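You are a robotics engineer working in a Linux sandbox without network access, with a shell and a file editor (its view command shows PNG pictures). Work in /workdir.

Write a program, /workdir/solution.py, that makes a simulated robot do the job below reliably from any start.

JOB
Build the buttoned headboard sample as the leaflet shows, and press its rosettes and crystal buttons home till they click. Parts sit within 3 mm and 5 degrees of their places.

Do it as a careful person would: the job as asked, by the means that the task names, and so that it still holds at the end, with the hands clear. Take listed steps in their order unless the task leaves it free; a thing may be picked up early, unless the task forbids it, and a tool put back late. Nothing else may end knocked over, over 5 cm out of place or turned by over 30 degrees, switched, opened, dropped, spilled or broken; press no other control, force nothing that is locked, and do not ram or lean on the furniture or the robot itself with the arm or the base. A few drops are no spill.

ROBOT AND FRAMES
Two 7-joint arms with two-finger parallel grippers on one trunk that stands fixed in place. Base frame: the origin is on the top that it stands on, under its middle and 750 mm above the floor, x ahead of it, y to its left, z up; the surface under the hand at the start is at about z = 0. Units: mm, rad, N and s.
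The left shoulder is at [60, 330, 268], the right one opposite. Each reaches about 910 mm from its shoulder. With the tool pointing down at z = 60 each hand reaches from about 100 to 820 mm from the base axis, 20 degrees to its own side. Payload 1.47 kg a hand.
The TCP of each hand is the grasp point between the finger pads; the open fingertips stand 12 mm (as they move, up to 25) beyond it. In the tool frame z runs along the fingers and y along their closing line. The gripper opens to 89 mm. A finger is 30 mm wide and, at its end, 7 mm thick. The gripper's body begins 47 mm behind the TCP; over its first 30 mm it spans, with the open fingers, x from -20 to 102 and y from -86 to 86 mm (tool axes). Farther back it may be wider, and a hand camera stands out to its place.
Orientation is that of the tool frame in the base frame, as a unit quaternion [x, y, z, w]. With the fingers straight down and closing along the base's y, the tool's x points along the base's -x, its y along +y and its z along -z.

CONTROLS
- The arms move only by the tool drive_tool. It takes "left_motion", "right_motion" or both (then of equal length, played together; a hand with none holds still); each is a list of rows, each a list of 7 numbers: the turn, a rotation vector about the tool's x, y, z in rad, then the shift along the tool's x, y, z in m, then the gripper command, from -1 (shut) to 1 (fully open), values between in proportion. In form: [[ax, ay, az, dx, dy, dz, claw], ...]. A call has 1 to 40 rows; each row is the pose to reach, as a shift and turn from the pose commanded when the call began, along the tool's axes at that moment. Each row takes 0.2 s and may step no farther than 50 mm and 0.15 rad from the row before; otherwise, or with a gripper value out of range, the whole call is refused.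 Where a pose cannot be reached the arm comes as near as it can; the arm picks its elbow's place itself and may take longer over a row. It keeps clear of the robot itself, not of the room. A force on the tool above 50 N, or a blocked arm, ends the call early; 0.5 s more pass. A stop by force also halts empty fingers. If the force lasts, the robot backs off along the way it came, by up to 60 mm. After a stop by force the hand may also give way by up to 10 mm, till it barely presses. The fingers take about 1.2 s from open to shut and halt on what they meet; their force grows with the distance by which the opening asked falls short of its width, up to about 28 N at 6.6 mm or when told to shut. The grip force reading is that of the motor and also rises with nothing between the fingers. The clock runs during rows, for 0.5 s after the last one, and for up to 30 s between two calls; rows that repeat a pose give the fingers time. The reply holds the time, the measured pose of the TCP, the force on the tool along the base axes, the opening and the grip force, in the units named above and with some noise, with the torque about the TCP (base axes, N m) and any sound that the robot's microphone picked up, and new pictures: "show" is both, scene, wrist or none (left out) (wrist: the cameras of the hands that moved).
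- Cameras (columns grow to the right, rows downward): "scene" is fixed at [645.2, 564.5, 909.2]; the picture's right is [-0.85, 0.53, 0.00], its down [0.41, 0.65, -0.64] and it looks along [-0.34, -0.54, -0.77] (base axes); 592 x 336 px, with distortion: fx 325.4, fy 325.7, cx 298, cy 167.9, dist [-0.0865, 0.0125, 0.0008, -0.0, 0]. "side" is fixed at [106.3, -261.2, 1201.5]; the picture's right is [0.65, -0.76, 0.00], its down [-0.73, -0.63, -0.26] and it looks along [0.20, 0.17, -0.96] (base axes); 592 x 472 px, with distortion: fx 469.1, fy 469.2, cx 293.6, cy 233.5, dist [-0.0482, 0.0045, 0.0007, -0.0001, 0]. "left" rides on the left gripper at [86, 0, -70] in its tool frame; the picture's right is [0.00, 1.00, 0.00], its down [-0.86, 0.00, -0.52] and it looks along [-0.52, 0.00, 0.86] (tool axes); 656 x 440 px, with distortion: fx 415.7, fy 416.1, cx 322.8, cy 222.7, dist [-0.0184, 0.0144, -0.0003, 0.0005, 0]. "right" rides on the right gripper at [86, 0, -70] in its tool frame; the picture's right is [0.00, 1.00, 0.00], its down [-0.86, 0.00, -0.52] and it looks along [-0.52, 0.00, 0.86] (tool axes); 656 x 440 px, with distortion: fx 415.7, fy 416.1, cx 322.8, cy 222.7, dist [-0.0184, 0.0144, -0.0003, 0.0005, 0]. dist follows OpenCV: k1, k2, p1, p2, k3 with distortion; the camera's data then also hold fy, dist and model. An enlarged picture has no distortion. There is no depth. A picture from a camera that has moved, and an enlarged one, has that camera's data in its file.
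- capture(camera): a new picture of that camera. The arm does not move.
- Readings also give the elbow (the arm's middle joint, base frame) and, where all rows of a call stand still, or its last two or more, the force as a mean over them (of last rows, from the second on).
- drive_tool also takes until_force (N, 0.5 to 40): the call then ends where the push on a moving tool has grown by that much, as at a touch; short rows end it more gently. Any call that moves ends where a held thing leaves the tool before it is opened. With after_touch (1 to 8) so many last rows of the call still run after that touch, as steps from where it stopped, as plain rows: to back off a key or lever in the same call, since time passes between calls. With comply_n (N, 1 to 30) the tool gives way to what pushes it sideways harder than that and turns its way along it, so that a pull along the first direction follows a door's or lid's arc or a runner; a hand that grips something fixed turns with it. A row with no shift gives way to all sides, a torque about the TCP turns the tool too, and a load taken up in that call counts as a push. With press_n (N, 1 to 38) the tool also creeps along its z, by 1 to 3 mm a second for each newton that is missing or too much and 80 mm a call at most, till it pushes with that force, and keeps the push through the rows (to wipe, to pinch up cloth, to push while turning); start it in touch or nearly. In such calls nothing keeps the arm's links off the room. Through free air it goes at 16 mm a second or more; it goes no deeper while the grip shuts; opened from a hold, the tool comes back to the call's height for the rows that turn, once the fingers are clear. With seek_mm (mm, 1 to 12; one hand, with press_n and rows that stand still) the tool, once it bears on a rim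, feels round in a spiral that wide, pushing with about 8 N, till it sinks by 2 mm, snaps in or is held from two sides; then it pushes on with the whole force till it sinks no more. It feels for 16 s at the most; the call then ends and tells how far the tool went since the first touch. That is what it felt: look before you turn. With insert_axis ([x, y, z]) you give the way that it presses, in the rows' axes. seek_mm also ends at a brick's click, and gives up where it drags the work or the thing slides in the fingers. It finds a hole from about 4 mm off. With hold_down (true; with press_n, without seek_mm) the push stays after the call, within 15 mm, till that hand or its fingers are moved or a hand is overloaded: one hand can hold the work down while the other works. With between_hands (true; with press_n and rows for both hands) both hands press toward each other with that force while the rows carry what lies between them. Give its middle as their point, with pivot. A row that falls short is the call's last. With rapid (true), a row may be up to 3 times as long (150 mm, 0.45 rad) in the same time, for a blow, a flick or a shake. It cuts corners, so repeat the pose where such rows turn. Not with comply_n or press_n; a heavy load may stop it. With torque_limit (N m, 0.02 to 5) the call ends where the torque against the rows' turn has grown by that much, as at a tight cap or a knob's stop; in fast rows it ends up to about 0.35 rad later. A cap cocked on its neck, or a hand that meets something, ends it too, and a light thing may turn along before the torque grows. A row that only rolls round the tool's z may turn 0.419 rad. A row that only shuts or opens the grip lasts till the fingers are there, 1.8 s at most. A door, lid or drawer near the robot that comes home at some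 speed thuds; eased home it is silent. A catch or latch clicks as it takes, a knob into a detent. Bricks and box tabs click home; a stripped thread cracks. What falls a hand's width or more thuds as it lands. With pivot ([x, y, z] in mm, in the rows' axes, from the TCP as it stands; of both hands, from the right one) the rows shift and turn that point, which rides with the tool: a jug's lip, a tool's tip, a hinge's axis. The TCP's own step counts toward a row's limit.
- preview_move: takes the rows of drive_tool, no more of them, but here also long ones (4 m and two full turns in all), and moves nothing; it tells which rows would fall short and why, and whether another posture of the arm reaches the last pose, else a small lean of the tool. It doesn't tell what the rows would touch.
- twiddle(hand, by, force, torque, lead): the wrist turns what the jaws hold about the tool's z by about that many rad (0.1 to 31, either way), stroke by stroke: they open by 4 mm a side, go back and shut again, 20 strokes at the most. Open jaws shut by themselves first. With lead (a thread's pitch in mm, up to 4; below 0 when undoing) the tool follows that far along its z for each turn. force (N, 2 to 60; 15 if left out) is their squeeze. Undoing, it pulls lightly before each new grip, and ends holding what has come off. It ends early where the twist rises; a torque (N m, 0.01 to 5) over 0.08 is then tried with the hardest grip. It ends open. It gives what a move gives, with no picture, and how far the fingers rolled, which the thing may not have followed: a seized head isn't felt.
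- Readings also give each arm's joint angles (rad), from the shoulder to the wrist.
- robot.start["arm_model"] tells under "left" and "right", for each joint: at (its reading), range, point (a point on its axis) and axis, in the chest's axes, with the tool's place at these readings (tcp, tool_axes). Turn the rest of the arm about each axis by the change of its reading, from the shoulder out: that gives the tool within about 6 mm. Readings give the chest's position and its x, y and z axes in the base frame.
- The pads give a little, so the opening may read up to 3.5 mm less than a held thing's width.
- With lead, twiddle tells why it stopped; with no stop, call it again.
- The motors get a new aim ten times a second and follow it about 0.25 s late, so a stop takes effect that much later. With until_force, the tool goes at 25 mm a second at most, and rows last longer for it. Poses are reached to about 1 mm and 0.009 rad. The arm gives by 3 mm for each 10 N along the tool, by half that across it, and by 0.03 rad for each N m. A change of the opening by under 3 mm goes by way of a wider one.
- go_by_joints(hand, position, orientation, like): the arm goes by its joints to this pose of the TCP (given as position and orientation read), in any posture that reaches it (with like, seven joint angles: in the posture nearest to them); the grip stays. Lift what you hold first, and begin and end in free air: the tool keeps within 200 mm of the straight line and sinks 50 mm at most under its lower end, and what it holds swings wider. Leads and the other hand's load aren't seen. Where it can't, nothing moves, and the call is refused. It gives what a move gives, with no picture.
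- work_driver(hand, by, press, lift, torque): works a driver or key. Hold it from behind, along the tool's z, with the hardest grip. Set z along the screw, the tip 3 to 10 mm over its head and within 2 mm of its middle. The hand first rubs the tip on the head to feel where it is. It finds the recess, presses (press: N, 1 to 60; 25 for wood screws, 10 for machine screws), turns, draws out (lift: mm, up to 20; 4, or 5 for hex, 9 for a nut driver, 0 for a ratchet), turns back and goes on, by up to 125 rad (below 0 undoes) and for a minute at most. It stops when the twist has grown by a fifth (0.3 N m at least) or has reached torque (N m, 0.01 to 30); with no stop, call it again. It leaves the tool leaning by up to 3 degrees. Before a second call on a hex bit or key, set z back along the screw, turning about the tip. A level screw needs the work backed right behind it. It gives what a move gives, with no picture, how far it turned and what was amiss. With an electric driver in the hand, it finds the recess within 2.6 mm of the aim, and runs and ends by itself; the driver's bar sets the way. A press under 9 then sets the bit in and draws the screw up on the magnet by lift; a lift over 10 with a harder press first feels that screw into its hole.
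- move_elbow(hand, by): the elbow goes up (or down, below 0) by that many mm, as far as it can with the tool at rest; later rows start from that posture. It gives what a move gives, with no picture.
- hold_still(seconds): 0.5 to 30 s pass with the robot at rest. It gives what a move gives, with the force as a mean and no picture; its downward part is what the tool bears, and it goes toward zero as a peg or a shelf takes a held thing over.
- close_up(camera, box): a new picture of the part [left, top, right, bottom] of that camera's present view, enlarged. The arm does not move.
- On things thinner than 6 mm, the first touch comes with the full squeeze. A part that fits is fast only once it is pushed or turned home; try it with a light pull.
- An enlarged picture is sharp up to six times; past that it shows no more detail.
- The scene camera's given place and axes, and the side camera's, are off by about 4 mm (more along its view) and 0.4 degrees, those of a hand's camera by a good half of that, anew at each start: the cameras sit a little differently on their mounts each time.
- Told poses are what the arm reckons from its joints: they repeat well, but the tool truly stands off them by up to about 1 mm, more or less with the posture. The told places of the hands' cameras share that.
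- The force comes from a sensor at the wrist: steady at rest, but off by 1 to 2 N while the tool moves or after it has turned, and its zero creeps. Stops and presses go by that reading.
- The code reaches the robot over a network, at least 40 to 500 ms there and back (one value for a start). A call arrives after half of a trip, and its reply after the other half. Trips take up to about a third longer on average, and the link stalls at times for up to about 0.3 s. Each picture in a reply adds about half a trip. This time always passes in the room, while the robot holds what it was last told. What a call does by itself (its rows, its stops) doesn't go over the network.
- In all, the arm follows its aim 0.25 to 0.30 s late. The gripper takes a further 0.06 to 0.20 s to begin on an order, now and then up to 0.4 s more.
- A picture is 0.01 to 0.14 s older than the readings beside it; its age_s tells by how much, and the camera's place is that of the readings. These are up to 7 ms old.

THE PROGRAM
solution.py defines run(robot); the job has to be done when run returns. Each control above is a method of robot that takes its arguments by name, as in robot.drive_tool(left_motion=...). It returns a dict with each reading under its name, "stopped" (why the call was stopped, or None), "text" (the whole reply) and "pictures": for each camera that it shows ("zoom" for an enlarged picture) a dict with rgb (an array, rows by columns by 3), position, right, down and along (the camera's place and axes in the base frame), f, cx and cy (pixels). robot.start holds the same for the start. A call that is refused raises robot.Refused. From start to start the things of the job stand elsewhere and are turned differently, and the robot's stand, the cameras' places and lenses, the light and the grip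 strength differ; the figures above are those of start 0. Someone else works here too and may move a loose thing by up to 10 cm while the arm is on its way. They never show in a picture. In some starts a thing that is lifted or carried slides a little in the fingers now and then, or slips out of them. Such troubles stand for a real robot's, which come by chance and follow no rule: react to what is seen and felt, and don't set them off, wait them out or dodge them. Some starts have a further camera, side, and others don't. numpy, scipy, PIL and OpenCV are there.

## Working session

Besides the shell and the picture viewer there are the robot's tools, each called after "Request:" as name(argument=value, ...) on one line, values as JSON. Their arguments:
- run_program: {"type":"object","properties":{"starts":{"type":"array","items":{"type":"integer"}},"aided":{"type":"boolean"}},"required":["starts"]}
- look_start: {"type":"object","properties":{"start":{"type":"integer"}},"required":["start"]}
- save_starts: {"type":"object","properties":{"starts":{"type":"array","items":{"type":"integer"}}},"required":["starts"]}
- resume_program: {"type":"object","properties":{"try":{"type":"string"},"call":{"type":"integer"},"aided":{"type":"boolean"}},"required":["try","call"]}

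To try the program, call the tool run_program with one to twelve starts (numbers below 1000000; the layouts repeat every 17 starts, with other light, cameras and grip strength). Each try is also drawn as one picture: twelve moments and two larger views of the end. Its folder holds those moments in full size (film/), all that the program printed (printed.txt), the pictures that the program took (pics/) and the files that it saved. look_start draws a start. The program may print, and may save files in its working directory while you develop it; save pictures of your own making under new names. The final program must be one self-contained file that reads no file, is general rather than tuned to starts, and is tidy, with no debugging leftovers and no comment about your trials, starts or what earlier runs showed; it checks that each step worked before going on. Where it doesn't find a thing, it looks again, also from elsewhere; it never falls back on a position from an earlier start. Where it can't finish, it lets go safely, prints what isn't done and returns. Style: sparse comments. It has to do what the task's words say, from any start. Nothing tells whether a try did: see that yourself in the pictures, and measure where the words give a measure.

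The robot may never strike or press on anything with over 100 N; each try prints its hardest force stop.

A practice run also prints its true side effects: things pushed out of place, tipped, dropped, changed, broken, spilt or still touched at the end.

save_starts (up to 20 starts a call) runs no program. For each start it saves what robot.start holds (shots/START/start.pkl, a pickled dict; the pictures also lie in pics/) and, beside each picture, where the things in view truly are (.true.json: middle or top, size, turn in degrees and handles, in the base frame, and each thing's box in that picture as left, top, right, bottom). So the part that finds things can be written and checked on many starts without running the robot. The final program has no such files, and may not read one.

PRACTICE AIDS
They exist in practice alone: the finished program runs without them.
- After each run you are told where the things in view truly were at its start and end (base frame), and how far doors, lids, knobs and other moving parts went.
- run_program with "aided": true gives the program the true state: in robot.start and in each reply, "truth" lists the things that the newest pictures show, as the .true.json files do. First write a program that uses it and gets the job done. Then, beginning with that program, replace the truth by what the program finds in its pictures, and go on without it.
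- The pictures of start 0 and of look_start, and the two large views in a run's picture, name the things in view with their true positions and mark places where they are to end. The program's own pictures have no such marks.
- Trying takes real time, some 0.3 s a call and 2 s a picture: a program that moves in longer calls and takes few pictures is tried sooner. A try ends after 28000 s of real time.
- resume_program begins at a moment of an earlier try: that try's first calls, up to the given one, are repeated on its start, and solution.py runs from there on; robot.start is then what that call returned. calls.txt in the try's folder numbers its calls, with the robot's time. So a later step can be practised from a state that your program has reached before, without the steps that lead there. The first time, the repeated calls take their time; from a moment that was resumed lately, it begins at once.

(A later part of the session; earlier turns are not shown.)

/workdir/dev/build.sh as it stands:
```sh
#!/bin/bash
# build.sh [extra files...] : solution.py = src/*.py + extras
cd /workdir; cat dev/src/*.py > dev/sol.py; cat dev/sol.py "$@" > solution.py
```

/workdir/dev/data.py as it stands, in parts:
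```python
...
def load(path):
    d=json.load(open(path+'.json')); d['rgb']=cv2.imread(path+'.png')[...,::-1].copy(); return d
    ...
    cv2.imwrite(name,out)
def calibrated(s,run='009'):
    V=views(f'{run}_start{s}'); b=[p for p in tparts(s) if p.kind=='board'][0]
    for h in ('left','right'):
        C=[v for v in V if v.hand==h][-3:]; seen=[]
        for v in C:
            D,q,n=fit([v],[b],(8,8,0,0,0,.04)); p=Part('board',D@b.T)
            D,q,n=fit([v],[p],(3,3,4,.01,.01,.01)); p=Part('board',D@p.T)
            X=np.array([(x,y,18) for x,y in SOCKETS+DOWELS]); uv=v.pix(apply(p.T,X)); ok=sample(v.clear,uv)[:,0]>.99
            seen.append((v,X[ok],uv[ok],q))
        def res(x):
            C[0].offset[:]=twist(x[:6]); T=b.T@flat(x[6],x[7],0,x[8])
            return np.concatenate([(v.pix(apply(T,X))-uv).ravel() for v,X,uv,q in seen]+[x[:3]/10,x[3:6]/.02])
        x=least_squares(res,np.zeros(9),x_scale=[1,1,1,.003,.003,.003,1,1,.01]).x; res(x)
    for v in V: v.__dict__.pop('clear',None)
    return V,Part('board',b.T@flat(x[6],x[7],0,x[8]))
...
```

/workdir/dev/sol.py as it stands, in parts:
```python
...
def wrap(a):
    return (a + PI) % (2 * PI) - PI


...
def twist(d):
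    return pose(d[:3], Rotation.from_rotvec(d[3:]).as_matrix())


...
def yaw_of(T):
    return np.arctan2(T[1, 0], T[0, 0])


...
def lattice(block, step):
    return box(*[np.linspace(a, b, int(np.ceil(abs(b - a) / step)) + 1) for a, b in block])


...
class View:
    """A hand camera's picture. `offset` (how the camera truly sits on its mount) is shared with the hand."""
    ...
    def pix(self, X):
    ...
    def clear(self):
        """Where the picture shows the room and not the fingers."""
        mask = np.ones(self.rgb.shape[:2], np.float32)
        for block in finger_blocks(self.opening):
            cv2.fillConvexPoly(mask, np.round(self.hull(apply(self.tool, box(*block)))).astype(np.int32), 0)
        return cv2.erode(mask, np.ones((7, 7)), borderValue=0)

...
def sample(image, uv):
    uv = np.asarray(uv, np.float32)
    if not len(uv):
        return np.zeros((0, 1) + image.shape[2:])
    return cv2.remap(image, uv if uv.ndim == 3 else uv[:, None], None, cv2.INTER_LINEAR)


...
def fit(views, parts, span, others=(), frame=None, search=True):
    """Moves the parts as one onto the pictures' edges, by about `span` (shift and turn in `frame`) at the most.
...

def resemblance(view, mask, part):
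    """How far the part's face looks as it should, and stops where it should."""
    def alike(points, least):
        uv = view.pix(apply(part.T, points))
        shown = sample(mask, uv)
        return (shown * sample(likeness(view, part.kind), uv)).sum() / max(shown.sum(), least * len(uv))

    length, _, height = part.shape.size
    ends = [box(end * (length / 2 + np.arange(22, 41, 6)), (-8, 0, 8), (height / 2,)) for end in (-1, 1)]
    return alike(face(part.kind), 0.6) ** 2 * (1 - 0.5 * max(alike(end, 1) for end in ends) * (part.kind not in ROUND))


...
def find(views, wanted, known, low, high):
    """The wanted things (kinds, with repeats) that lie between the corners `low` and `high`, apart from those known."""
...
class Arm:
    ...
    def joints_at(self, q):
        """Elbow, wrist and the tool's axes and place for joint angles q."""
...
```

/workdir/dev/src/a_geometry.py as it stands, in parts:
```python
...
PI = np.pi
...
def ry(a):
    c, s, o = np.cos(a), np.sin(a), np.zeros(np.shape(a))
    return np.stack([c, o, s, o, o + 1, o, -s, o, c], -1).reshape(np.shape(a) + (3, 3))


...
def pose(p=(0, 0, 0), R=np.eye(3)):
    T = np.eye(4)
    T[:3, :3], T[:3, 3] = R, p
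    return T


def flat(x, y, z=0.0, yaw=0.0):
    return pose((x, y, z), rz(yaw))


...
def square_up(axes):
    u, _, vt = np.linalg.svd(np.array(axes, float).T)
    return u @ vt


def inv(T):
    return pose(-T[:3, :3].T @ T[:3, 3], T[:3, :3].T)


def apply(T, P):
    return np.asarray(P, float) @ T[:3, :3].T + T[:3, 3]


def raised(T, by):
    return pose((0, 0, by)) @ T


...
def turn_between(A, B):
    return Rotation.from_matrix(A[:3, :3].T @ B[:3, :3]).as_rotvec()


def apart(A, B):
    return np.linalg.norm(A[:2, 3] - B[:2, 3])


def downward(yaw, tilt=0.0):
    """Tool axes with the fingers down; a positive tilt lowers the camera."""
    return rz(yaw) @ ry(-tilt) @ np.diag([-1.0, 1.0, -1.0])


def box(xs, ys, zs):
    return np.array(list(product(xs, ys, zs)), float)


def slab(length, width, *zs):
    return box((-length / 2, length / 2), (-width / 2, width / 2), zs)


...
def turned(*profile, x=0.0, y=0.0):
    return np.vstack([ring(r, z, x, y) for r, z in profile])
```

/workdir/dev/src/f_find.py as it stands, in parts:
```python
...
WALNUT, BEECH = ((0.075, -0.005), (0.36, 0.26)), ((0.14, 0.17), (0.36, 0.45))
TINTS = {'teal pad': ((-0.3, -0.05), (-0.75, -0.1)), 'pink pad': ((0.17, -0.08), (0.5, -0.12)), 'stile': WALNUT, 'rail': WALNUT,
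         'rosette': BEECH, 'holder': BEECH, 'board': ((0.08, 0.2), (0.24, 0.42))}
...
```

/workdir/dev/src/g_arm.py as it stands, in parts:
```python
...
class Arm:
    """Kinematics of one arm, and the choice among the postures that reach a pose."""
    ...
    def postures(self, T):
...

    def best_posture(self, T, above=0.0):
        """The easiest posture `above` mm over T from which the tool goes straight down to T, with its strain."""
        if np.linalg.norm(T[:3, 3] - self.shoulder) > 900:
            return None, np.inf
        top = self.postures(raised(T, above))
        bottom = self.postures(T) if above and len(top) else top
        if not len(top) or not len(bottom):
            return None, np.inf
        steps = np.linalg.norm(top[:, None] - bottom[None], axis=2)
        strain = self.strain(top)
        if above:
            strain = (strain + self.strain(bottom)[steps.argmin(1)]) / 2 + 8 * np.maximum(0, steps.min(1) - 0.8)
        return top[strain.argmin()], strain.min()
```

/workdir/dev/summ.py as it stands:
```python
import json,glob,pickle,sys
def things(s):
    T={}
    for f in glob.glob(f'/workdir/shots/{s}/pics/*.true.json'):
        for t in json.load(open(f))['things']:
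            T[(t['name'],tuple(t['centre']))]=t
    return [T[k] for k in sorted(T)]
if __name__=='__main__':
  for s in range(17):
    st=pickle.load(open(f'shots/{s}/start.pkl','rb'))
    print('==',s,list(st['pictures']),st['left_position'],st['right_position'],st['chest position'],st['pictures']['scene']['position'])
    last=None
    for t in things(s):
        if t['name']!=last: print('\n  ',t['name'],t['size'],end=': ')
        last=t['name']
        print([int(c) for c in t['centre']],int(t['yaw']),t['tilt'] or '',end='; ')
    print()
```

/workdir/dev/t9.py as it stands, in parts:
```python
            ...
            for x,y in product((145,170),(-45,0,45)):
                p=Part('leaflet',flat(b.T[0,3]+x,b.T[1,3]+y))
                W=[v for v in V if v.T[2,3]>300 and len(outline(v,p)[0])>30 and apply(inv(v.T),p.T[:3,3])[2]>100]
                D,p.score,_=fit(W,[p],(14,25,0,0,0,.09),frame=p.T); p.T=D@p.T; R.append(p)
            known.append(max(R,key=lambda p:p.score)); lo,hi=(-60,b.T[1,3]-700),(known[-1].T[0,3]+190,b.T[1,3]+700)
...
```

```bash
cd /workdir
cat > dev/src/b_parts.py <<'E'
# ---------------------------------------------------------------- the parts

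@dataclass
class Shape:
    """A thing in its own axes (origin under its middle, x along it): convex solids, and rims (x, y, z, radius)."""
    solids: tuple = ()
    rims: tuple = ()

    @cached_property
    def points(self):
        return np.vstack(self.solids)

    @cached_property
    def size(self):
        return np.ptp(self.points, axis=0)

    @cached_property
    def bounds(self):
        """For each solid its box's middle, half size and the radius of its upright edges."""
        halves = [np.ptp(solid, axis=0) / 2 for solid in self.solids]
        return [(solid.min(0) + half, half, half[0] * (len(solid) >= 48)) for solid, half in zip(self.solids, halves)]

    @cached_property
    def cloud(self):
        cuts = [lattice(zip(middle - half, middle + half), 12) for middle, half, radius in self.bounds if not radius]
        return np.vstack(cuts or [self.points[::2]])


BOARD_TOP, FRAME_TOP, DOWEL_TOP, PAD_TOP, PAD_DIMPLE, BUTTON_HEAD = 18.0, 36.0, 47.0, 43.0, 18.3, 40.25
DOWELS = list(product((-99.0, 99.0), (-129.0, 129.0)))
SOCKETS = list(product((38.0, -38.0), (-84.75, -28.25, 28.25, 84.75)))
PAD = Shape((np.vstack([slab(164, 56, 0, 14), slab(163, 52, 18.5), slab(157, 44, 22.5), slab(146, 32, 25)]),),
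            ((-38, 0, PAD_DIMPLE, 4.65), (38, 0, PAD_DIMPLE, 4.65)))
SHAPES = {
    'board': Shape((slab(230, 290, 1, BOARD_TOP),), tuple((x, y, BOARD_TOP, 3.5) for x, y in SOCKETS)),
    'dowel': Shape((turned((4, BOARD_TOP), (4, DOWEL_TOP - 3), (2.5, DOWEL_TOP)),)),
    'stile': Shape((slab(230, 32, 0, 9), slab(166, 32, 9, 18)), ((-99, 0, 9, 5), (99, 0, 9, 5))),
    'rail': Shape((slab(290, 32, 9, 18), slab(226, 32, 0, 9)), ((-129, 0, 18, 5), (129, 0, 18, 5))),
    'rosette': Shape((turned((14, 0), (14, 14), (13.2, 18)),), ((0, 0, 18, 13.2), (0, 0, 18, 10.7))),
    'pink pad': PAD,
    'teal pad': PAD,
    'button': Shape((turned((7.5, 31), (15, 37), (15, 43.5), (10, 47.5), (4, 49)), turned((3, 0), (3, 31))),
                    ((0, 0, 43.5, 15), (0, 0, 43.5, 13.8))),
    'holder': Shape((slab(350, 40, 1, 26.5),), tuple((44 * i - 154, 0, 26.5, 4) for i in range(8))),
    'leaflet': Shape((box((0, 3), (-210, 210), (0, 310)),)),
    'arm base': Shape((turned((63, 0), (63, 12)), turned((57, 0), (57, 330)), box((-125, -40), (-16, 16), (20, 60)))),
    'mast foot': Shape((turned((46, 0), (46, 102)), box((-130, 71), (-26, 26), (102, 122)))),
    'mast': Shape((turned((24, 0), (24, 700)),)),
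    'wall': Shape((box((0, 300), (-2000, 2000), (-100, 1500)),)),
}
ROUND = ('rosette', 'button')


@dataclass(eq=False)
class Part:
    kind: str
    T: np.ndarray
    score: float = 0.0

    @property
    def shape(self):
        return SHAPES[self.kind]

    @property
    def middle(self):
        return apply(self.T, (0, 0, BUTTON_HEAD if self.kind == 'button' else self.shape.size[2] / 2))

    @property
    def lean(self):
        return np.arccos(np.clip(self.T[2, 2], -1, 1))


# Where each part belongs in the board's axes, in the leaflet's order.
SEATS = ([Part('stile', flat(0, y, BOARD_TOP)) for y in (129, -129)]
         + [Part('rail', flat(x, 0, BOARD_TOP, PI / 2)) for x in (99, -99)]
         + [Part('rosette', flat(x, y, FRAME_TOP)) for x, y in DOWELS]
         + [Part('pink pad', flat(0, y, BOARD_TOP)) for y in (84.75, -84.75)]
         + [Part('teal pad', flat(0, y, BOARD_TOP)) for y in (28.25, -28.25)]
         + [Part('button', flat(x, y, 6)) for x, y in SOCKETS])
ROBOT = [Part('arm base', flat(60, 330)), Part('arm base', flat(60, -330)), Part('mast foot', flat(0, 0)),
         Part('mast', pose((0, 0, 120), ry(-0.33)))]


E
python3 - <<'E'
p='/workdir/dev/src/a_geometry.py'; s=open(p).read()
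s=s.replace('''def slab(''','''def lattice(spans, step):
    return box(*[np.linspace(a, b, int(np.ceil(abs(b - a) / step)) + 1) for a, b in spans])


def slab(''')
open(p,'w').write(s)
p='/workdir/dev/src/g_arm.py'; s=open(p).read()
a=s.index('    def best_posture')
s=s[:a]+'''    def best_posture(self, T, then=None):
        """The easiest posture at T (from which the tool can go straight on to `then`), and its strain."""
        first = self.postures(T) if np.linalg.norm(T[:3, 3] - self.shoulder) < 900 else ()
        last = self.postures(then) if then is not None and len(first) else first
        if not len(last):
            return None, np.inf
        steps = np.linalg.norm(first[:, None] - last[None], axis=2)
        strain = (self.strain(first) + self.strain(last)[steps.argmin(1)]) / 2 + 8 * np.maximum(0, steps.min(1) - 0.9)
        return first[strain.argmin()], strain.min()


'''
open(p,'w').write(s)
E
cat > dev/src/c_hand_shape.py <<'E'
# ---------------------------------------------------------------- the hand's shape, and room for it

MOUNT = pose((85.7, 0, -70.26), square_up([(0, 1, 0), (-0.856, 0, -0.517), (-0.517, 0, 0.856)]))
FULL_OPENING, FINGER_HALF = 89.0, 15.5


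def fingertip(opening):
    """How far the fingertips stand beyond the TCP; they swing on links 55 mm long."""
    return np.sqrt(55.0 ** 2 - (opening / 2 - 9.0) ** 2) - 30.0


def finger_blocks(opening, layers=((FINGER_HALF, 7.5, 0, 50), (9, 15, 9, 55))):
    tip = fingertip(opening)
    return [((-half, half), (side * opening / 2, side * (opening / 2 + thick)), (tip - top, tip - low))
            for side in (-1, 1) for half, thick, low, top in layers]


@lru_cache(None)
def finger_points(opening):
    return np.vstack([lattice(block, 8) for block in finger_blocks(opening)])


@lru_cache(None)
def body_points(opening):
    blocks = finger_blocks(opening, ((17, 26, 46, 70),)) + [
        ((-20, 20), (-60, 60), (-77, -47)), ((-36, 36), (-52, 52), (-150, -77)), ((62, 103), (-23, 23), (-100, -59))]
    return np.vstack([lattice(block, 24) for block in blocks] + [turned((45, -130), (58, -170), (58, -230), (58, -290))[::2]])


class Obstacles:
    def __init__(self, parts):
        solids = [(inv(part.T @ pose(middle)), half, radius) for part in parts for middle, half, radius in part.shape.bounds]
        self.into, self.half, self.radius = (np.array(column) for column in zip(*solids))

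    def distances(self, points, which):
        into, radius = self.into[which], self.radius[which, None]
        out = np.abs(points @ into[:, :3, :3].transpose(0, 2, 1) + into[:, None, :3, 3]) - self.half[which, None]
        x, y, z = out[..., 0] + radius, out[..., 1] + radius, out[..., 2]
        side = np.hypot(np.maximum(x, 0), np.maximum(y, 0)) + np.minimum(np.maximum(x, y), 0) - radius
        return np.hypot(np.maximum(side, 0), np.maximum(z, 0)) + np.minimum(np.maximum(side, z), 0)

    def gap(self, points):
        """How near the points come to any obstacle; 40 mm counts as far."""
        middle = points.mean(0)
        near = self.distances(middle[None], slice(None))[:, 0] < np.linalg.norm(points - middle, axis=1).max() + 40
        return self.distances(points, near).min(initial=40.0)

    def hand_gap(self, T, opening):
        """Room for the hand at T; its body needs more of it than the fingers do."""
        body = apply(T, body_points(opening))
        return min(self.gap(apply(T, finger_points(opening))), self.gap(body) - 3, body[:, 2].min() - 8)


E
cat > dev/src/h_plan.py <<'E'
# ---------------------------------------------------------------- choosing grasps

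TRAVEL_HEIGHT = 160.0
BITE = {'stile': 15.0, 'rail': 15.0, 'rosette': 14.0, 'pink pad': 15.0, 'teal pad': 15.0}


@dataclass
class Plan:
    """How a hand takes a part and where it puts it; `grip` is the part's pose in the tool's axes."""
    hand: object
    part: Part
    grip: np.ndarray
    opening: float
    goal: np.ndarray
    pick_posture: np.ndarray
    put_posture: np.ndarray
    cost: float


def way_out(T):
    """From a grasp: up, back along the fingers, and up to the height of travel."""
    lifted = raised(T, 30)
    backed = lifted @ pose((0, 0, -50))
    return [T, lifted, backed, raised(backed, max(0, TRAVEL_HEIGHT - backed[2, 3]))]


def grips(part):
    """Ways to hold the part, as (awkwardness, its pose in the tool's axes), the plainest first."""
    _, width, height = part.shape.size
    across = np.arctan2(part.T[2, 1], part.T[2, 0])
    spins = across + np.arange(24) * PI / 12 if part.kind in ROUND else (0, PI)
    shifts = (0,) if part.kind == 'rosette' else (0, -7, 7) if part.kind == 'button' else (0, -15, 15, -30, 30, -45, 45)
    tilts = (0, -0.15, 0.15, -0.3, 0.3, -0.45, 0.45) + (-0.6, 0.6) * (part.kind == 'button')
    ways = []
    for spin, tilt, shift in product(spins, tilts, shifts):
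        R = downward(spin, tilt)
        if part.kind == 'button':
            tip = np.array([0, 0, BUTTON_HEAD]) + R @ (shift, 0, 5.5 + abs(tilt) * 2)
        else:
            tip = np.array([shift, 0, height - BITE[part.kind] + FINGER_HALF * abs(np.sin(tilt))])
        tool = pose(tip - fingertip(width) * R[:, 2], R)
        slant = np.arccos(np.clip(-(part.T @ tool)[2, 2], -1, 1))
        low = apply(part.T @ tool, finger_points(round(width)))[:, 2].min()
        if slant < 1.0 and low > 1.5:
            ways.append((4 * abs(tilt) + 1.5 * slant + abs(shift) / (12 if part.kind == 'button' else 30), inv(tool)))
    return sorted(ways, key=lambda way: way[0])


def cramped(gap):
    return np.inf if gap < 1.2 else 3 * max(0.0, 1 - gap / 9) ** 2


def pick_room(obstacles, part, grip):
    """The cost of the lack of room for this grasp, and the opening to come in with."""
    way, width = way_out(part.T @ inv(grip)), round(part.shape.size[1])
    options = [(cramped(obstacles.hand_gap(way[0], width + more)) + cost, width + more) for more, cost in ((16, 0), (11, 0.3), (6, 1))]
    cost, opening = min(options)
    if np.isfinite(cost):
        steps = [raised(way[0], 15), way[1], way[2], way[3]]
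        cost = max(cost, cramped(min(obstacles.hand_gap(T, opening) for T in steps)))
        cost += cramped(8 + min(obstacles.gap(apply(T @ grip, part.shape.cloud)) for T in steps[1:]))
    return cost, opening


def put_choice(arm, obstacles, kind, grip, goals):
    """The cheapest of the goals (cost, pose) for a part held like this: (cost, pose, posture)."""
    best, width = (np.inf, None, None), round(SHAPES[kind].size[1])
    for cost, goal in goals:
        if cost < best[0] - 0.3:
            T = goal @ inv(grip)
            posture, strain = arm.best_posture(way_out(T)[-1], T)
            if cost + strain < min(best[0], 6):
                cost += strain + cramped(min(obstacles.hand_gap(step, width + 10) for step in way_out(T)))
                best = min(best, (cost, goal, posture), key=lambda option: option[0])
    return best


def best_plan(hands, part, pick_obstacles, put_obstacles, goals, barred=()):
    """The cheapest way to bring the part to one of the poses that goals(hand, grip) offers, or None."""
    best = None
    for (awkward, grip), hand in product(grips(part), hands):
        limit = best.cost - 0.1 if best else 16
        if awkward > limit:
            break
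        T = part.T @ inv(grip)
        if any(hand is other and apart(T, U) < 12 and np.linalg.norm(turn_between(T, U)) < 0.1 for other, U in barred):
            continue
        posture, strain = hand.arm.best_posture(way_out(T)[-1], T)
        cost = awkward + strain + hand.reluctance
        if strain > 6 or cost > limit:
            continue
        room, opening = pick_room(pick_obstacles, part, grip)
        if cost + room < limit:
            more, goal, put_posture = put_choice(hand.arm, put_obstacles, part.kind, grip, goals(hand, grip))
            if cost + room + more < limit:
                best = Plan(hand, part, grip, opening, goal, posture, put_posture, cost + room + more)
    return best


def seat_goals(board, seat):
    """A seat's poses that look alike; those come first in which the camera hangs over the board's inside."""
    def goals(_, grip):
        spins = np.arange(12) * PI / 6 if seat.kind in ROUND else (0, PI)
        poses = [board.T @ seat.T @ flat(0, 0, 0, spin) for spin in spins]
        inward = board.T[:2, 3] - poses[0][:2, 3]
        costs = [abs(0.3 + (T @ inv(grip))[:2, 0] @ inward / 160) * (0.7 if seat.kind in ROUND else 0) for T in poses]
        return sorted(zip(costs, poses), key=lambda goal: goal[0])
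    return goals


E
cat > dev/t11.py <<'E'
from data import *
import time
class H:
    def __init__(s,n,st): s.name=n; s.arm=Arm(st['arm_model'][n],st['chest position']); s.reluctance=0
def planall(s,K,verbose=True):
    st=pickle.load(open(f'/workdir/shots/{s}/start.pkl','rb')); hands=[H(n,st) for n in ('left','right')]
    board=[p for p in K if p.kind=='board'][0]; lf=[p for p in K if p.kind=='leaflet'][0]
    fixed=ROBOT+[lf,Part('wall',flat(lf.T[0,3]+190,0)),Part('wall',flat(0,min(-700,board.T[1,3]-850),0,-PI/2))]+[p for p in K if p.kind=='holder']
    loose=[p for p in K if p.kind in BITE or p.kind=='button']; built=[board]+[Part('dowel',board.T@flat(x,y)) for x,y in DOWELS]; out=[]; t0=time.process_time()
    for seat in SEATS:
        plans=[]
        for p in [p for p in loose if p.kind==seat.kind]:
            rest=[o for o in loose if o is not p]
            pl=best_plan(hands,p,Obstacles(fixed+built+rest),Obstacles(fixed+rest),seat_goals(board,seat))
            if pl: plans.append(pl)
            if pl and pl.cost<1.3: break
        if not plans:
            out.append(f'{seat.kind}:NONE '+str([p.T[:2,3].round() for p in loose if p.kind==seat.kind])); continue
        pl=min(plans,key=lambda p:p.cost); T=pl.part.T@inv(pl.grip)
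        if pl.cost>2: out.append(f'{seat.kind[:3]}({pl.part.T[0,3]:.0f},{pl.part.T[1,3]:.0f}) {pl.hand.name[0]} c{pl.cost:.1f} tilt{np.arccos(-T[2,2]):.2f} o{pl.opening} q5={pl.pick_posture[4]:.1f}')
        loose.remove(pl.part); built.append(Part(seat.kind,pl.goal))
    print(s,'%.1fs'%(time.process_time()-t0),' | '.join(out))
if __name__=='__main__':
  for s in map(int,sys.argv[1:]):
    K=[Part(*k) for k in pickle.load(open(f'found{s}.pkl','rb'))]
    planall(s,K)
E
sed -i "s/known=\[Part('arm base'.*/known=list(ROBOT)/; s/p=Part('leaflet',flat(b.T\[0,3\]+x,b.T\[1,3\]+y))/p=Part('leaflet',flat(b.T[0,3]+x,b.T[1,3]+y)@pose(R=ry(PI\/6)))/; s/frame=p.T)/frame=pose(p.T[:3,3]))/" dev/t9.py
bash dev/build.sh; cd dev; (python3 t9.py 0 1 2 3 4 > a.txt & python3 t9.py 5 6 7 8 > b.txt; wait); cat a.txt b.txt | grep -E "^but" | sed 's/0\././g; s/@[-0-9,]*//g'; python3 t11.py 0 1 2 3 4 5 6 7 8
```

```text
but .64/2 .63 .61 .59 .57/2 .56 .54 .46/1 || .20 .17
but .63/2 .63/1 .62 .61 .60 .59 .56 .54/3 || .19 .16
but .65 .63/1 .59 .54/1 .46 .39 .38 .33/3 || .22
but .74/2 .63/2 .60 .60 .59 .51 .50/2 .47 || .19 .18
but .63/2 .61/1 .61 .61 .59 .55/4 .54 .54 || .21 .20
but .64/1 .59 .59 .58 .57/2 .56 .55/2 .53 || .23 .22
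but .62 .57 .56/3 .54 .54/5 .52 .52/3 .49 || .23 .19
but .56 .55 .54 .53 .50/1 .50 .48/1 .45/1 || .35 .25
but .62 .61/1 .60/1 .57 .57 .55 .52/1 .39 || .18 .17
0 2.5s 
1 2.2s sti(446,-195) l c2.2 tilt0.00 o48 q5=-0.0
2 12.8s rai(294,-123) l c2.9 tilt0.00 o38 q5=-0.0 | tea(48,457) l c2.1 tilt0.00 o72 q5=-2.8
3 4.9s but(158,393) l c2.2 tilt0.00 o46 q5=-2.8
4 1.1s 
5 1.4s 
6 1.5s 
7 6.1s rail:NONE [array([407., -83.]), array([ 419., -133.])] | rail:NONE [array([407., -83.]), array([ 419., -133.])]
8 2.3s pin(354,144) l c4.2 tilt0.00 o62 q5=-0.0
```

```bash
cd /workdir; python3 - <<'E'
p='/workdir/dev/src/h_plan.py'; s=open(p).read()
s=s.replace("BITE = {'stile': 15.0, 'rail': 15.0, 'rosette': 14.0, 'pink pad': 15.0, 'teal pad': 15.0}\n","BITES = {'stile': (15, 8.5), 'rail': (15, 8.5), 'rosette': (14, 9), 'pink pad': (15,), 'teal pad': (15,), 'button': (5.5,)}\n")
s=s.replace("for spin, tilt, shift in product(spins, tilts, shifts):","for spin, tilt, shift, bite in product(spins, tilts, shifts, BITES[part.kind]):")
s=s.replace("(shift, 0, 5.5 + abs(tilt) * 2)","(shift, 0, bite + abs(tilt) * 2)").replace("height - BITE[part.kind] +","height - bite +")
s=s.replace("""            ways.append((4 * abs(tilt) + 1.5 * slant + abs(shift) / (12 if part.kind == 'button' else 30), inv(tool)))""","""            awkward = 4 * abs(tilt) + 1.5 * slant + abs(shift) / (12 if part.kind == 'button' else 30)
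            ways.append((awkward + (BITES[part.kind][0] - bite) / 6, inv(tool)))""")
open(p,'w').write(s)
E
sed -i "s/p.kind in BITE or p.kind=='button'/p.kind in BITES/" dev/t11.py
cat > dev/src/i_hand.py <<'E'
# ---------------------------------------------------------------- moving a hand

class Setback(Exception):
    """A step went otherwise than it should; the job looks again and tries anew."""


class Hand:
    def __init__(self, robot, name):
        self.robot, self.name = robot, name
        self.arm = Arm(robot.start['arm_model'][name], robot.start['chest position'])
        self.side = np.sign(self.arm.shoulder[1])
        self.offset = np.eye(4)
        self.claw, self.load, self.sounds, self.parked, self.reluctance = 1.0, None, [], False, 0.0
        self.read(robot.start)

    def read(self, reply):
        def get(key):
            return np.array(reply[f'{self.name}_{key}'], float)

        self.T = pose(get('position'), Rotation.from_quat(get('orientation')).as_matrix())
        self.joints, self.force, self.opening = get('joint angles'), get('ft_force'), float(get('opening'))
        self.stopped = reply.get('stopped')
        self.sounds += [sound for sound in ('pop', 'snap') if sound in str(reply.get('heard', ''))]
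        if self.load and self.opening < self.load.shape.size[1] - 6:
            kind, self.load = self.load.kind, None
            raise Setback(f'the {kind} slipped out')

    def move(self, *poses, step=30.0, **options):
        """Goes straight from pose to pose; tells whether it was stopped."""
        rows, last = [], self.T
        for T in poses:
            shift, turn = T[:3, 3] - last[:3, 3], turn_between(last, T)
            count = int(max(np.linalg.norm(shift) / step, np.linalg.norm(turn) / 0.1)) + 1
            for share in np.arange(1, count + 1) / count:
                row = inv(self.T) @ pose(last[:3, 3] + share * shift, last[:3, :3] @ Rotation.from_rotvec(share * turn).as_matrix())
                rows.append([*Rotation.from_matrix(row[:3, :3]).as_rotvec().tolist(), *(row[:3, 3] / 1000).tolist(), self.claw])
            last = T
        self.parked = False
        self.read(self.robot.drive_tool(**{f'{self.name}_motion': rows[:40]}, **options))
        if len(rows) > 40 and not self.stopped:
            return self.move(poses[-1], step=step, **options)
        return bool(self.stopped)

    def settle(self, T, within=0.5):
        for _ in range(4):
            if apart(self.T, T) < within and np.linalg.norm(turn_between(self.T, T)) < 0.008 * within:
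                return
            self.move(pose(self.T[:3, 3] + 0.8 * (T[:3, 3] - self.T[:3, 3]), T[:3, :3]))

    def open_to(self, opening):
        claw = float(np.clip(2 * opening / FULL_OPENING - 1, -1, 1))
        if claw != self.claw:
            self.claw = claw
            self.move(self.T)

    def look(self):
        picture = self.robot.capture(camera=self.name)['pictures'][self.name]
        return View(picture, self.offset, self.opening)

    def free_way(self, obstacles, start, end):
        """Whether the hand and its load stay clear while the joints turn evenly from one posture to the other."""
        count = int(np.abs(end - start).max() / 0.12) + 3
        _, _, axes, places = self.arm.joints_at(np.linspace(start, end, count))
        if places[:, 2].min() < min(places[0, 2], places[-1, 2]) - 40:
            return False
        points = np.vstack([finger_points(round(self.opening))[::5], body_points(round(self.opening))]
                           + ([apply(self.load.T, self.load.shape.cloud)] if self.load else []))
        gaps = [obstacles.gap(apply(pose(p, R), points)) for p, R in zip(places, axes)]
        return min(gaps) >= min(gaps[0] - 3, gaps[-1] - 3, 15)

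    def swing(self, T, posture):
        try:
            reply = self.robot.go_by_joints(hand=self.name, position=T[:3, 3].tolist(), like=posture.tolist(),
                                            orientation=Rotation.from_matrix(T[:3, :3]).as_quat().tolist())
        except self.robot.Refused as refusal:
            trace('refused', T[:3, 3], posture, refusal)  #dbg
            return False
        self.parked = False
        self.read(reply)
        return not self.stopped

    def travel(self, obstacles, T, posture):
        """Goes to T by the joints, over a stop on the way if need be; tells whether it got there."""
        if self.free_way(obstacles, self.joints, posture) and self.swing(T, posture):
            return True
        middle = (self.joints + posture) / 2
        for _, U, between in sorted(self.lookouts, key=lambda stop: np.abs(stop[2] - middle).sum())[:25]:
            if self.free_way(obstacles, self.joints, between) and self.free_way(obstacles, between, posture):
                trace('via', U[:3, 3])  #dbg
                if self.swing(U, between) and self.swing(T, posture):
                    return True
        return False

    def station(self, bearing, distance, turn, height=300.0):
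        """A pose given from the shoulder, with angles counted away from the other arm."""
        bearing, turn = self.side * np.radians([bearing, turn])
        return pose((*self.arm.shoulder[:2] + distance * np.array([np.cos(bearing), np.sin(bearing)]), height), downward(bearing + turn))

    @cached_property
    def lookouts(self):
        """Easy places high over the table, as (strain, pose, posture)."""
        poses = [self.station(*place) for place in product(range(-75, 106, 15), (300, 380, 460), range(30, 360, 30))]
        stops = [(*self.arm.best_posture(T), T) for T in poses if T[0, 3] < 520]
        return [(strain, T, posture) for posture, strain, T in stops if strain < 1]


E
cat > dev/src/j_job.py <<'E'
# ---------------------------------------------------------------- the job

SURFACE = {'stile': BOARD_TOP, 'rail': BOARD_TOP, 'rosette': FRAME_TOP, 'pink pad': FRAME_TOP, 'teal pad': PAD_TOP - 1,
           'button': PAD_TOP}
ENTRY = {'stile': 29, 'rail': 20, 'rosette': 11, 'pink pad': 18, 'teal pad': 23, 'button': 33}


class Job:
    def __init__(self, robot):
        self.hands = [Hand(robot, 'left'), Hand(robot, 'right')]
        self.board = self.holder = self.leaflet = None
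        self.loose, self.seated, self.barred = [], {}, []

    # ------------------------------------------------------------ what is where

    @property
    def room(self):
        """What stands round the work, with the walls behind the leaflet and beside the table."""
        back = self.leaflet.T[0, 3] + 190 if self.leaflet else 680
        side = min(-700, self.board.T[1, 3] - 850) if self.board else -700
        walls = [Part('wall', flat(back, 0)), Part('wall', flat(0, side, 0, -PI / 2))]
        return ROBOT + walls + [part for part in (self.leaflet, self.holder) if part]

    @property
    def work(self):
        """The board with all that is on it."""
        if not self.board:
            return []
        dowels = [Part('dowel', self.board.T @ flat(x, y)) for x, y in DOWELS]
        return [self.board] + dowels + [Part(part.kind, self.board.T @ part.T) for part in self.seated.values()]

    @property
    def missing(self):
        kinds = [seat.kind for seat in SEATS if seat not in self.seated]
        for part in self.loose + [hand.load for hand in self.hands if hand.load]:
            kinds.remove(part.kind)
        return kinds

    def things(self, without=None):
        return [part for part in self.room + self.work + self.loose if part is not without and part.kind != 'wall']

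    def obstacles(self, without=None):
        return Obstacles([part for part in self.room + self.work + self.loose if part is not without])

    def travel(self, hand, T, posture):
        """Brings the hand to T, with the other one out of the way."""
        for other in self.hands:
            if other is not hand:
                self.park(other)
        if not hand.travel(self.obstacles(), T, posture):
            raise Setback('no free way')

    def park(self, hand):
        if not hand.parked:
            self.rise(hand)
            T = hand.station(60, 320, 130, 330)
            hand.parked = hand.travel(self.obstacles(), T, hand.arm.best_posture(T)[0])

    def rise(self, hand):
        if hand.T[2, 3] < TRAVEL_HEIGHT - 10:
            hand.move(*way_out(hand.T)[1:], until_force=15)

    # ------------------------------------------------------------ looking round

    def survey(self, low, high, skip=()):
        """Pictures that together show the table between the corners, from two sides where they can."""
        spots = lattice(zip((*low, 25), (*high, 25)), 20)
        reach = np.min([np.linalg.norm(spots[:, :2] - hand.arm.shoulder[:2], axis=1) for hand in self.hands], 0)
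        spots = spots[(reach < 790) & (reach > 75)]
        obstacles, stops, shows = self.obstacles(), [], []
        for hand in self.hands:
            for _, T, posture in hand.lookouts:
                if obstacles.hand_gap(T, 0) > 15 and not any(np.allclose(T, view.tool, atol=5) for view in skip):
                    stops.append((hand, T, posture))
                    shows.append(in_sight(T @ MOUNT, spots))
        shows, chosen = np.array(shows, float), []
        for turn in range(60):
            count = shows[chosen].sum(0)
            gain = shows @ np.select([count == 0, count == 1, count == 2], [1.0, 0.3, 0.05], 0)
            if gain.max() > min(18, len(spots) / 12):
                chosen.append(gain.argmax())
            elif chosen and turn < 40:
                chosen.pop(0)
        views = []
        for hand, T, posture in (stops[i] for i in sorted(chosen)):
            try:
                hand.open_to(2)
                self.travel(hand, T, posture)
                views.append(hand.look())
            except Setback:
                continue
        trace('survey', low, high, len(views), 'uncovered', (shows[chosen].sum(0) == 0).mean())  #dbg
        return views

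    def calibrate(self, hand):
        """Finds how the hand's camera truly sits, from three looks at the board's holes."""
        options = []
        for yaw, back in product(np.arange(12) * PI / 6, (30, 80, 130)):
            T = pose((*self.board.T[:2, 3] - back * np.array([np.cos(yaw), np.sin(yaw)]), 190), downward(yaw))
            posture, strain = hand.arm.best_posture(T)
            if strain < 1 and self.obstacles().hand_gap(T, 0) > 25:
                options.append((yaw, back, T, posture))
        marks = np.array([(x, y, BOARD_TOP) for x, y in SOCKETS + DOWELS])
        views, seen, yaws = [], [], []
        while options and len(seen) < 3:
            options.sort(key=lambda o: min([abs(wrap(o[0] - yaw)) for yaw in yaws], default=0) - o[1] / 500)
            yaw, _, T, posture = options.pop()
            try:
                self.travel(hand, T, posture)
            except Setback:
                continue
            view = hand.look()
            board = Part('board', fit([view], [self.board], (9, 9, 0, 0, 0, 0.04))[0] @ self.board.T)
            D, share, _ = fit([view], [board], (3, 3, 5, 0.01, 0.01, 0.01))
            views.append(view)
            if share > 0.55:
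                uv = view.pix(apply(D @ board.T, marks))
                shown = sample(view.clear, uv)[:, 0] > 0.99
                seen.append((view, marks[shown], uv[shown]))
                yaws.append(yaw)
        if len(seen) < 2:
            raise Setback("the board can't be made out from near")

        def errors(x):
            hand.offset[:] = twist(x[:6])
            T = self.board.T @ flat(x[6], x[7], 0, x[8])
            return np.concatenate([(view.pix(apply(T, P)) - uv).ravel() for view, P, uv in seen] + [x[:3] / 10, x[3:6] / 0.02])

        x = least_squares(errors, np.zeros(9), x_scale=[1, 1, 1, 0.003, 0.003, 0.003, 1, 1, 0.01]).x
        hand.offset[:] = twist(x[:6])
        trace('calibrated', hand.name, x[:3], x[3:6] * 1000, np.sqrt((errors(x) ** 2).mean()))  #dbg
        self.board.T = self.board.T @ flat(x[6], x[7], 0, x[8])
        return views

    def table(self):
        if not self.board:
            return (-40, -720), (800, 900)
        return (-40, self.board.T[1, 3] - 640), (self.leaflet.T[0, 3] + 190, self.board.T[1, 3] + 640)

    def take_stock(self, views, low, high):
        """Adds the missing parts that the pictures show."""
        for family in (('pink pad', 'teal pad'), ('stile', 'rail'), ('rosette',), ('button',)):
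            wanted = [kind for kind in self.missing if kind in family]
            for part in find(views, wanted, self.things(), low, high) if wanted else ():
                if part.score > 0.3 and part.kind in self.missing:
                    self.loose.append(part)
                trace('  found', part.kind, part.middle, round(part.score, 2), round(part.lean, 2), part in self.loose)  #dbg

    def first_look(self):
        views = []
        for _ in range(2):
            views += self.survey((200, -300), (620, 480), views)
            boards = find(views, ['board'], ROBOT, (0, -700), (800, 900))
            if boards and boards[0].score > 0.35:
                break
        else:
            raise Setback("the board isn't to be seen")
        self.board = boards[0]
        self.leaflet = find_leaflet(views, self.board)
        for hand in self.hands[::-1]:
            views += self.calibrate(hand)
        views += self.survey(*self.table())
        self.holder = next((part for part in find(views, ['holder'], self.things(), *self.table()) if part.score > 0.3), None)
        trace('board', self.board.T[:3, 3], yaw_of(self.board.T), 'leaflet', self.leaflet.T[:3, 3], 'holder', self.holder and self.holder.middle)  #dbg
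        self.take_stock(views, *self.table())
        return views

    def look_again(self, near=None):
        """Forgets where the loose parts near a point were, and finds them anew; failing that, all over the table."""
        areas = [self.table()] * 2 if near is None else [(near[:2] - 230, near[:2] + 230), self.table()]
        views = []
        for low, high in areas:
            low, high = np.maximum(low, self.table()[0]), np.minimum(high, self.table()[1])
            views += self.survey(low, high, views)
            self.loose = [part for part in self.loose if (part.middle[:2] < low + 30).any() or (part.middle[:2] > high - 30).any()]
            self.take_stock(views, low, high)
            if not self.missing:
                return

    # ------------------------------------------------------------ taking a part

    def choose(self, seat):
        plans = []
        for part in sorted((p for p in self.loose if p.kind == seat.kind), key=lambda p: apart(p.T, self.board.T @ seat.T)):
            plans.append(self.plan(part, seat))
            if plans[-1] and plans[-1].cost < 1.3:
                break
        return min(filter(None, plans), key=lambda plan: plan.cost, default=None)

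    def plan(self, part, seat):
        for hand in self.hands:
            hand.reluctance = 0.3 * hand.parked
        around = Obstacles(self.room + [other for other in self.loose if other is not part])
        return best_plan(self.hands, part, self.obstacles(part), around, seat_goals(self.board, seat), self.barred)

    def locate(self, views, part):
        """Fits a loose part to near pictures; tells whether it is there."""
        others = self.things(part)
        span = (6, 6, 5, 0, 0, 0) if part.kind == 'button' else (7, 7, 0, 0, 0, 0 if part.kind in ROUND else 0.05)
        D, share, count = fit(views, [part], span, others)
        seen = Part(part.kind, D @ part.T)
        alike = resemblance(views[0], views[0].clear, seen, 0.2)
        trace('locate', part.kind, seen.middle, 'moved', seen.middle - part.middle, 'share %.2f alike %.2f n %d' % (share, alike, count))  #dbg
        if share < 0.4 or alike < 0.3:
            return False
        part.T = seen.T
        return True

    def pick(self, plan):
        hand, part = plan.hand, plan.part
        way = way_out(part.T @ inv(plan.grip))
        trace('pick', hand.name, part.kind, part.middle, 'cost %.1f' % plan.cost, 'tilt %.2f' % np.arccos(-way[0][2, 2]), plan.opening, plan.pick_posture)  #dbg
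        try:
            self.travel(hand, way[3], plan.pick_posture)
        except Setback:
            self.barred.append((hand, way[0]))
            raise
        hand.open_to(plan.opening)
        views = []
        for stage in (slice(2, 0, -1), slice(0, None, -1)):
            views.append(hand.look())
            if not self.locate(views, part):
                self.rise(hand)
                self.look_again(part.middle)
                raise Setback(f"the {part.kind} isn't where it was")
            way = way_out(part.T @ inv(plan.grip))
            if len(views) == 2:
                hand.settle(way[1], 1.0)
            if hand.move(*way[stage], step=5 if len(views) == 1 else 2.5, until_force=5):
                self.barred.append((hand, way[0]))
                raise Setback(f'the hand met something on its way to the {part.kind}')
        grip = inv(hand.T) @ part.T
        trace('at grasp', (inv(way[0]) @ hand.T)[:3, 3])  #dbg
        hand.open_to(0)
        self.loose.remove(part)
        if abs(hand.opening - part.shape.size[1] + 1) > 3:
            raise Setback(f'the fingers closed to {hand.opening} mm on the {part.kind}')
        hand.sounds.clear()
        hand.load = Part(part.kind, centred(part.kind, grip))
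        if hand.move(way[1], step=5, until_force=12) or hand.move(*way[2:], until_force=12):
            raise Setback(f'the {part.kind} caught on something')

    def check_grip(self, hand, view):
        """Finds how the load sits in the fingers."""
        held = Part(hand.load.kind, view.tool @ hand.load.T)
        span = {'button': (4, 1.5, 3, 0.08, 0.12, 0), 'rosette': (6, 1.5, 4, 0.02, 0.1, 0)}.get(held.kind, (8, 1.5, 4, 0.02, 0.1, 0.015))
        D, share, count = fit([view], [held], span, frame=pose(held.middle, view.tool[:3, :3]))
        grip = inv(view.tool) @ D @ held.T
        trace('in hand', held.kind, Part(held.kind, grip).middle - hand.load.middle, 'turn', Rotation.from_matrix(grip[:3, :3] @ hand.load.T[:3, :3].T).as_rotvec() * 1000, 'share %.2f n %d' % (share, count))  #dbg
        if share > 0.4:
            hand.load.T = grip
        return share > 0.4

    # ------------------------------------------------------------ seating a part

    def track(self, view, hiding=()):
        """The board's pose as this picture has it."""
        work = self.work
        D, share, count = fit([view], work, (4, 4, 2, 0.008, 0.008, 0.015), work + self.loose + list(hiding), pose(view.tool[:3, 3] * (1, 1, 0)))
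        T = D @ self.board.T
        trace('track', T[:3, 3] - self.board.T[:3, 3], turn_between(self.board.T, T) * 1000, 'share %.2f n %d' % (share, count))  #dbg
        if share < 0.35:
            raise Setback("the board isn't where it was")
        self.board.T = flat(*T[:2, 3], 0, yaw_of(T))
        return T

    def put(self, plan, seat):
        hand, kind = plan.hand, seat.kind
        local = inv(self.board.T) @ plan.goal
        self.travel(hand, way_out(plan.goal @ inv(plan.grip))[3], plan.put_posture)
        hand.move(raised(plan.goal @ inv(hand.load.T), ENTRY[kind] + 40), until_force=8, step=5)
        view = hand.look()
        self.check_grip(hand, view)
        goal = self.track(view, [Part(kind, view.tool @ hand.load.T)]) @ local
        self.insert(hand, kind, goal @ inv(hand.load.T))
        hand.load = None
        hand.open_to(seat.shape.size[1] + 10)
        hand.move(raised(hand.T, 20), step=5)
        hand.move(raised(hand.T, 60))
        part = self.inspect(hand, seat, local)
        if kind in ROUND:
            self.press(hand, seat, part)
        self.seated[seat] = part
        self.rise(hand)

    def insert(self, hand, kind, T):
        """Lowers the load toward the tool pose T, giving way to the chamfers that it meets."""
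        fingers = apply(T, finger_points(round(hand.opening)))[:, 2].min()
        release = max(SURFACE[kind] + 1 - fingers, 2.5 if kind in ROUND else -1)
        hand.move(raised(T, ENTRY[kind] + 6), step=10)
        hand.settle(raised(T, ENTRY[kind] + 6))
        rest = hand.force
        for _ in range(6):
            touched = hand.move(raised(T, release), step=1.2, until_force=4)
            height, push = hand.T[2, 3] - T[2, 3], hand.force - rest
            trace('insert', kind, 'off', (hand.T[:2, 3] - T[:2, 3]), 'height %.1f release %.1f' % (height, release), 'push', push, touched, hand.sounds)  #dbg
            if not touched or height < release + 2.5:
                return
            sideways = np.linalg.norm(push[:2])
            T = pose((*push[:2] / max(sideways, 1) * 0.8 + hand.T[:2, 3] - T[:2, 3], 0)) @ T
            hand.move(raised(T, height + 2.5))

    def inspect(self, hand, seat, local):
        """Looks how the part sits on the board; gives it in the board's axes."""
        view = hand.look()
        board = self.track(view, [Part(seat.kind, self.board.T @ local)])
        part = Part(seat.kind, board @ local)
        D, share, count = fit([view], [part], (3, 3, 3, 0.03, 0.03, 0 if seat.kind in ROUND else 0.02), self.work)
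        off = inv(board) @ D @ part.T
        trace('inspect', seat.kind, off[:3, 3] - local[:3, 3], turn_between(local, off) * 1000, 'share %.2f n %d' % (share, count), hand.sounds)  #dbg
        return Part(seat.kind, local if seat.kind in ROUND else flat(*off[:2, 3], local[2, 3], yaw_of(off)))

    def press(self, hand, seat, part):
        top = apply(self.board.T @ part.T, (0, 0, part.shape.size[2] + fingertip(0)))
        T = pose(top, downward(yaw_of(hand.T) + PI))
        hand.open_to(0)
        hand.move(raised(T, 18))
        rest = hand.force
        hand.move(raised(T, -3), step=1, until_force=10)
        trace('press', 'height %.1f' % (hand.T[2, 3] - T[2, 3]), hand.force - rest, hand.sounds)  #dbg
        hand.move(raised(hand.T, 10), step=5)

    def fill(self, seat):
        for _ in range(4):
            try:
                if seat.kind in self.missing and not any(part.kind == seat.kind for part in self.loose):
                    self.look_again()
                plan = self.choose(seat)
                if not plan:
                    return False
                self.pick(plan)
                self.put(plan, seat)
                return True
            except Setback as setback:
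                print(f'{seat.kind}: {setback}')
                for hand in self.hands:
                    if hand.load:
                        return False
                    hand.open_to(max(hand.opening, 40))
                    self.rise(hand)
        return False


def run(robot):
    job = Job(robot)
    job.first_look()
    for seat in SEATS:
        if not job.fill(seat):
            print('not done:', seat.kind)
            break
    for hand in job.hands:
        job.park(hand)
E
python3 - <<'E'
p='/workdir/dev/src/f_find.py'; s=open(p).read()
s=s.replace("def resemblance(view, mask, part):","def resemblance(view, mask, part, least=0.6):").replace("alike(face(part.kind), 0.6)","alike(face(part.kind), least)")
s+='''def find_leaflet(views, board):
    """The leaflet leans on its stand behind the board."""
    guesses = []
    for x, y in product((145, 170), (-45, 0, 45)):
        leaflet = Part('leaflet', pose(board.T[:3, 3] + (x, y, 0), ry(PI / 6)))
        facing = [view for view in views if apply(inv(view.T), leaflet.T[:3, 3])[2] > 100]
        D, share, _ = fit(facing, [leaflet], (14, 25, 0, 0, 0, 0.09), frame=pose(leaflet.T[:3, 3]))
        guesses.append(Part('leaflet', D @ leaflet.T, share))
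    best = max(guesses, key=lambda leaflet: leaflet.score)
    return best if best.score > 0.4 else Part('leaflet', pose(board.T[:3, 3] + (145, 0, 0), ry(PI / 6)))


def in_sight(camera, spots):
    """Which spots a hand's camera would see well from this pose, past its fingers and the robot's columns."""
    d = apply(inv(camera), spots)
    u, v = np.abs(d[:, 0]) / np.maximum(d[:, 2], 1), d[:, 1] / np.maximum(d[:, 2], 1)
    shown = (u < 0.7) & (np.abs(v) < 0.46) & ((u > 0.2) | (v < 0.06)) & (np.linalg.norm(d, axis=1) < 580)
    rays = spots[:, :2] - camera[:2, 3]
    for column in ROBOT[:3]:
        to = column.T[:2, 3] - camera[:2, 3]
        nearest = np.clip(rays @ to / (rays ** 2).sum(1), 0, 1)[:, None] * rays
        shown &= np.linalg.norm(nearest - to, axis=1) > 68
    return shown


'''
open(p,'w').write(s)
p='/workdir/dev/src/h_plan.py'; s=open(p).read()
s=s.replace('''def cramped(''','''def centred(kind, grip):
    """The grip once the closing fingers have squared the part up between them."""
    middle = Part(kind, grip).middle
    face = grip[1, :3] * ((1, 1, 0) if kind in ROUND else (0, 1, 0))
    turn = Rotation.from_rotvec(np.cross(grip[:3, :3] @ face / np.linalg.norm(face), (0, 1, 0))).as_matrix()
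    return pose(middle * (1, 0, 1), turn) @ pose(-middle) @ grip


def cramped(''')
open(p,'w').write(s)
E
cat > dev/debug.py <<'E'


# ---- dev only
np.set_printoptions(precision=1, suppress=True, linewidth=200)
_state = {'calls': 0, 'pics': 0, 'clock': 0}
def trace(*a):
    print(f"[{_state['calls']}]", *a)
class _Spy:
    def __init__(s, r): s.r = r; s.start = r.start; s.Refused = r.Refused
    def __getattr__(s, n):
        def f(**kw):
            o = getattr(s.r, n)(**kw); _state['calls'] += 1
            if o.get('heard'): trace('HEARD', o['heard'])
            st = o.get('stopped')
            if st and 'until_force' not in kw: trace('STOPPED', n, st[:200])
            elif st and not _state.get(st[:12]): _state[st[:12]] = 1; trace('stop text:', st[:200])
            return o
        return f
_run = run
def run(robot):
    import time; t0 = time.process_time()
    _run(_Spy(robot)); print('cpu %.0f' % (time.process_time() - t0))
E
cat > dev/build.sh <<'E'
#!/bin/bash
# build.sh [extra files...] : solution.py = src/*.py + extras ; build.sh final : strips #dbg lines
cd /workdir; cat dev/src/*.py > dev/sol.py
if [ "$1" = final ]; then grep -v '#dbg$' dev/sol.py > solution.py; else cat dev/sol.py "$@" > solution.py; fi
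echo 'def trace(*a): print(*a)' >> dev/sol.py
E
bash dev/build.sh dev/debug.py; cd dev; python3 t11.py 7 2; python3 - <<'E'
from data import *
import time
class R:
    start=pickle.load(open('/workdir/shots/0/start.pkl','rb')); Refused=ValueError
j=Job(R); j.travel=lambda *a:None
for h in j.hands: h.open_to=lambda w:None; h.look=lambda:0
t=time.process_time(); j.survey((200,-300),(620,480)); print(time.process_time()-t)
j.board=Part('board',flat(479,-83)); j.leaflet=Part('leaflet',pose((620,-83,0),ry(PI/6)))
t=time.process_time(); j.survey(*j.table()); print(time.process_time()-t)
j.survey((0,100),(400,560))
E
```

```text
7 5.9s rai(407,-83) l c3.1 tilt0.00 o48 q5=0.0
2 10.3s rai(294,-123) l c2.9 tilt0.00 o38 q5=-0.0 | tea(48,457) l c2.1 tilt0.00 o72 q5=-2.8
survey (200, -300) (620, 480) 6 uncovered 0.0
1.5567189609999998
survey (-40, np.float64(-723.0)) (np.float64(810.0), np.float64(557.0)) 21 uncovered 0.015659140568099052
0.8597518489999998
survey (0, 100) (400, 560) 4 uncovered 0.006521739130434782
```

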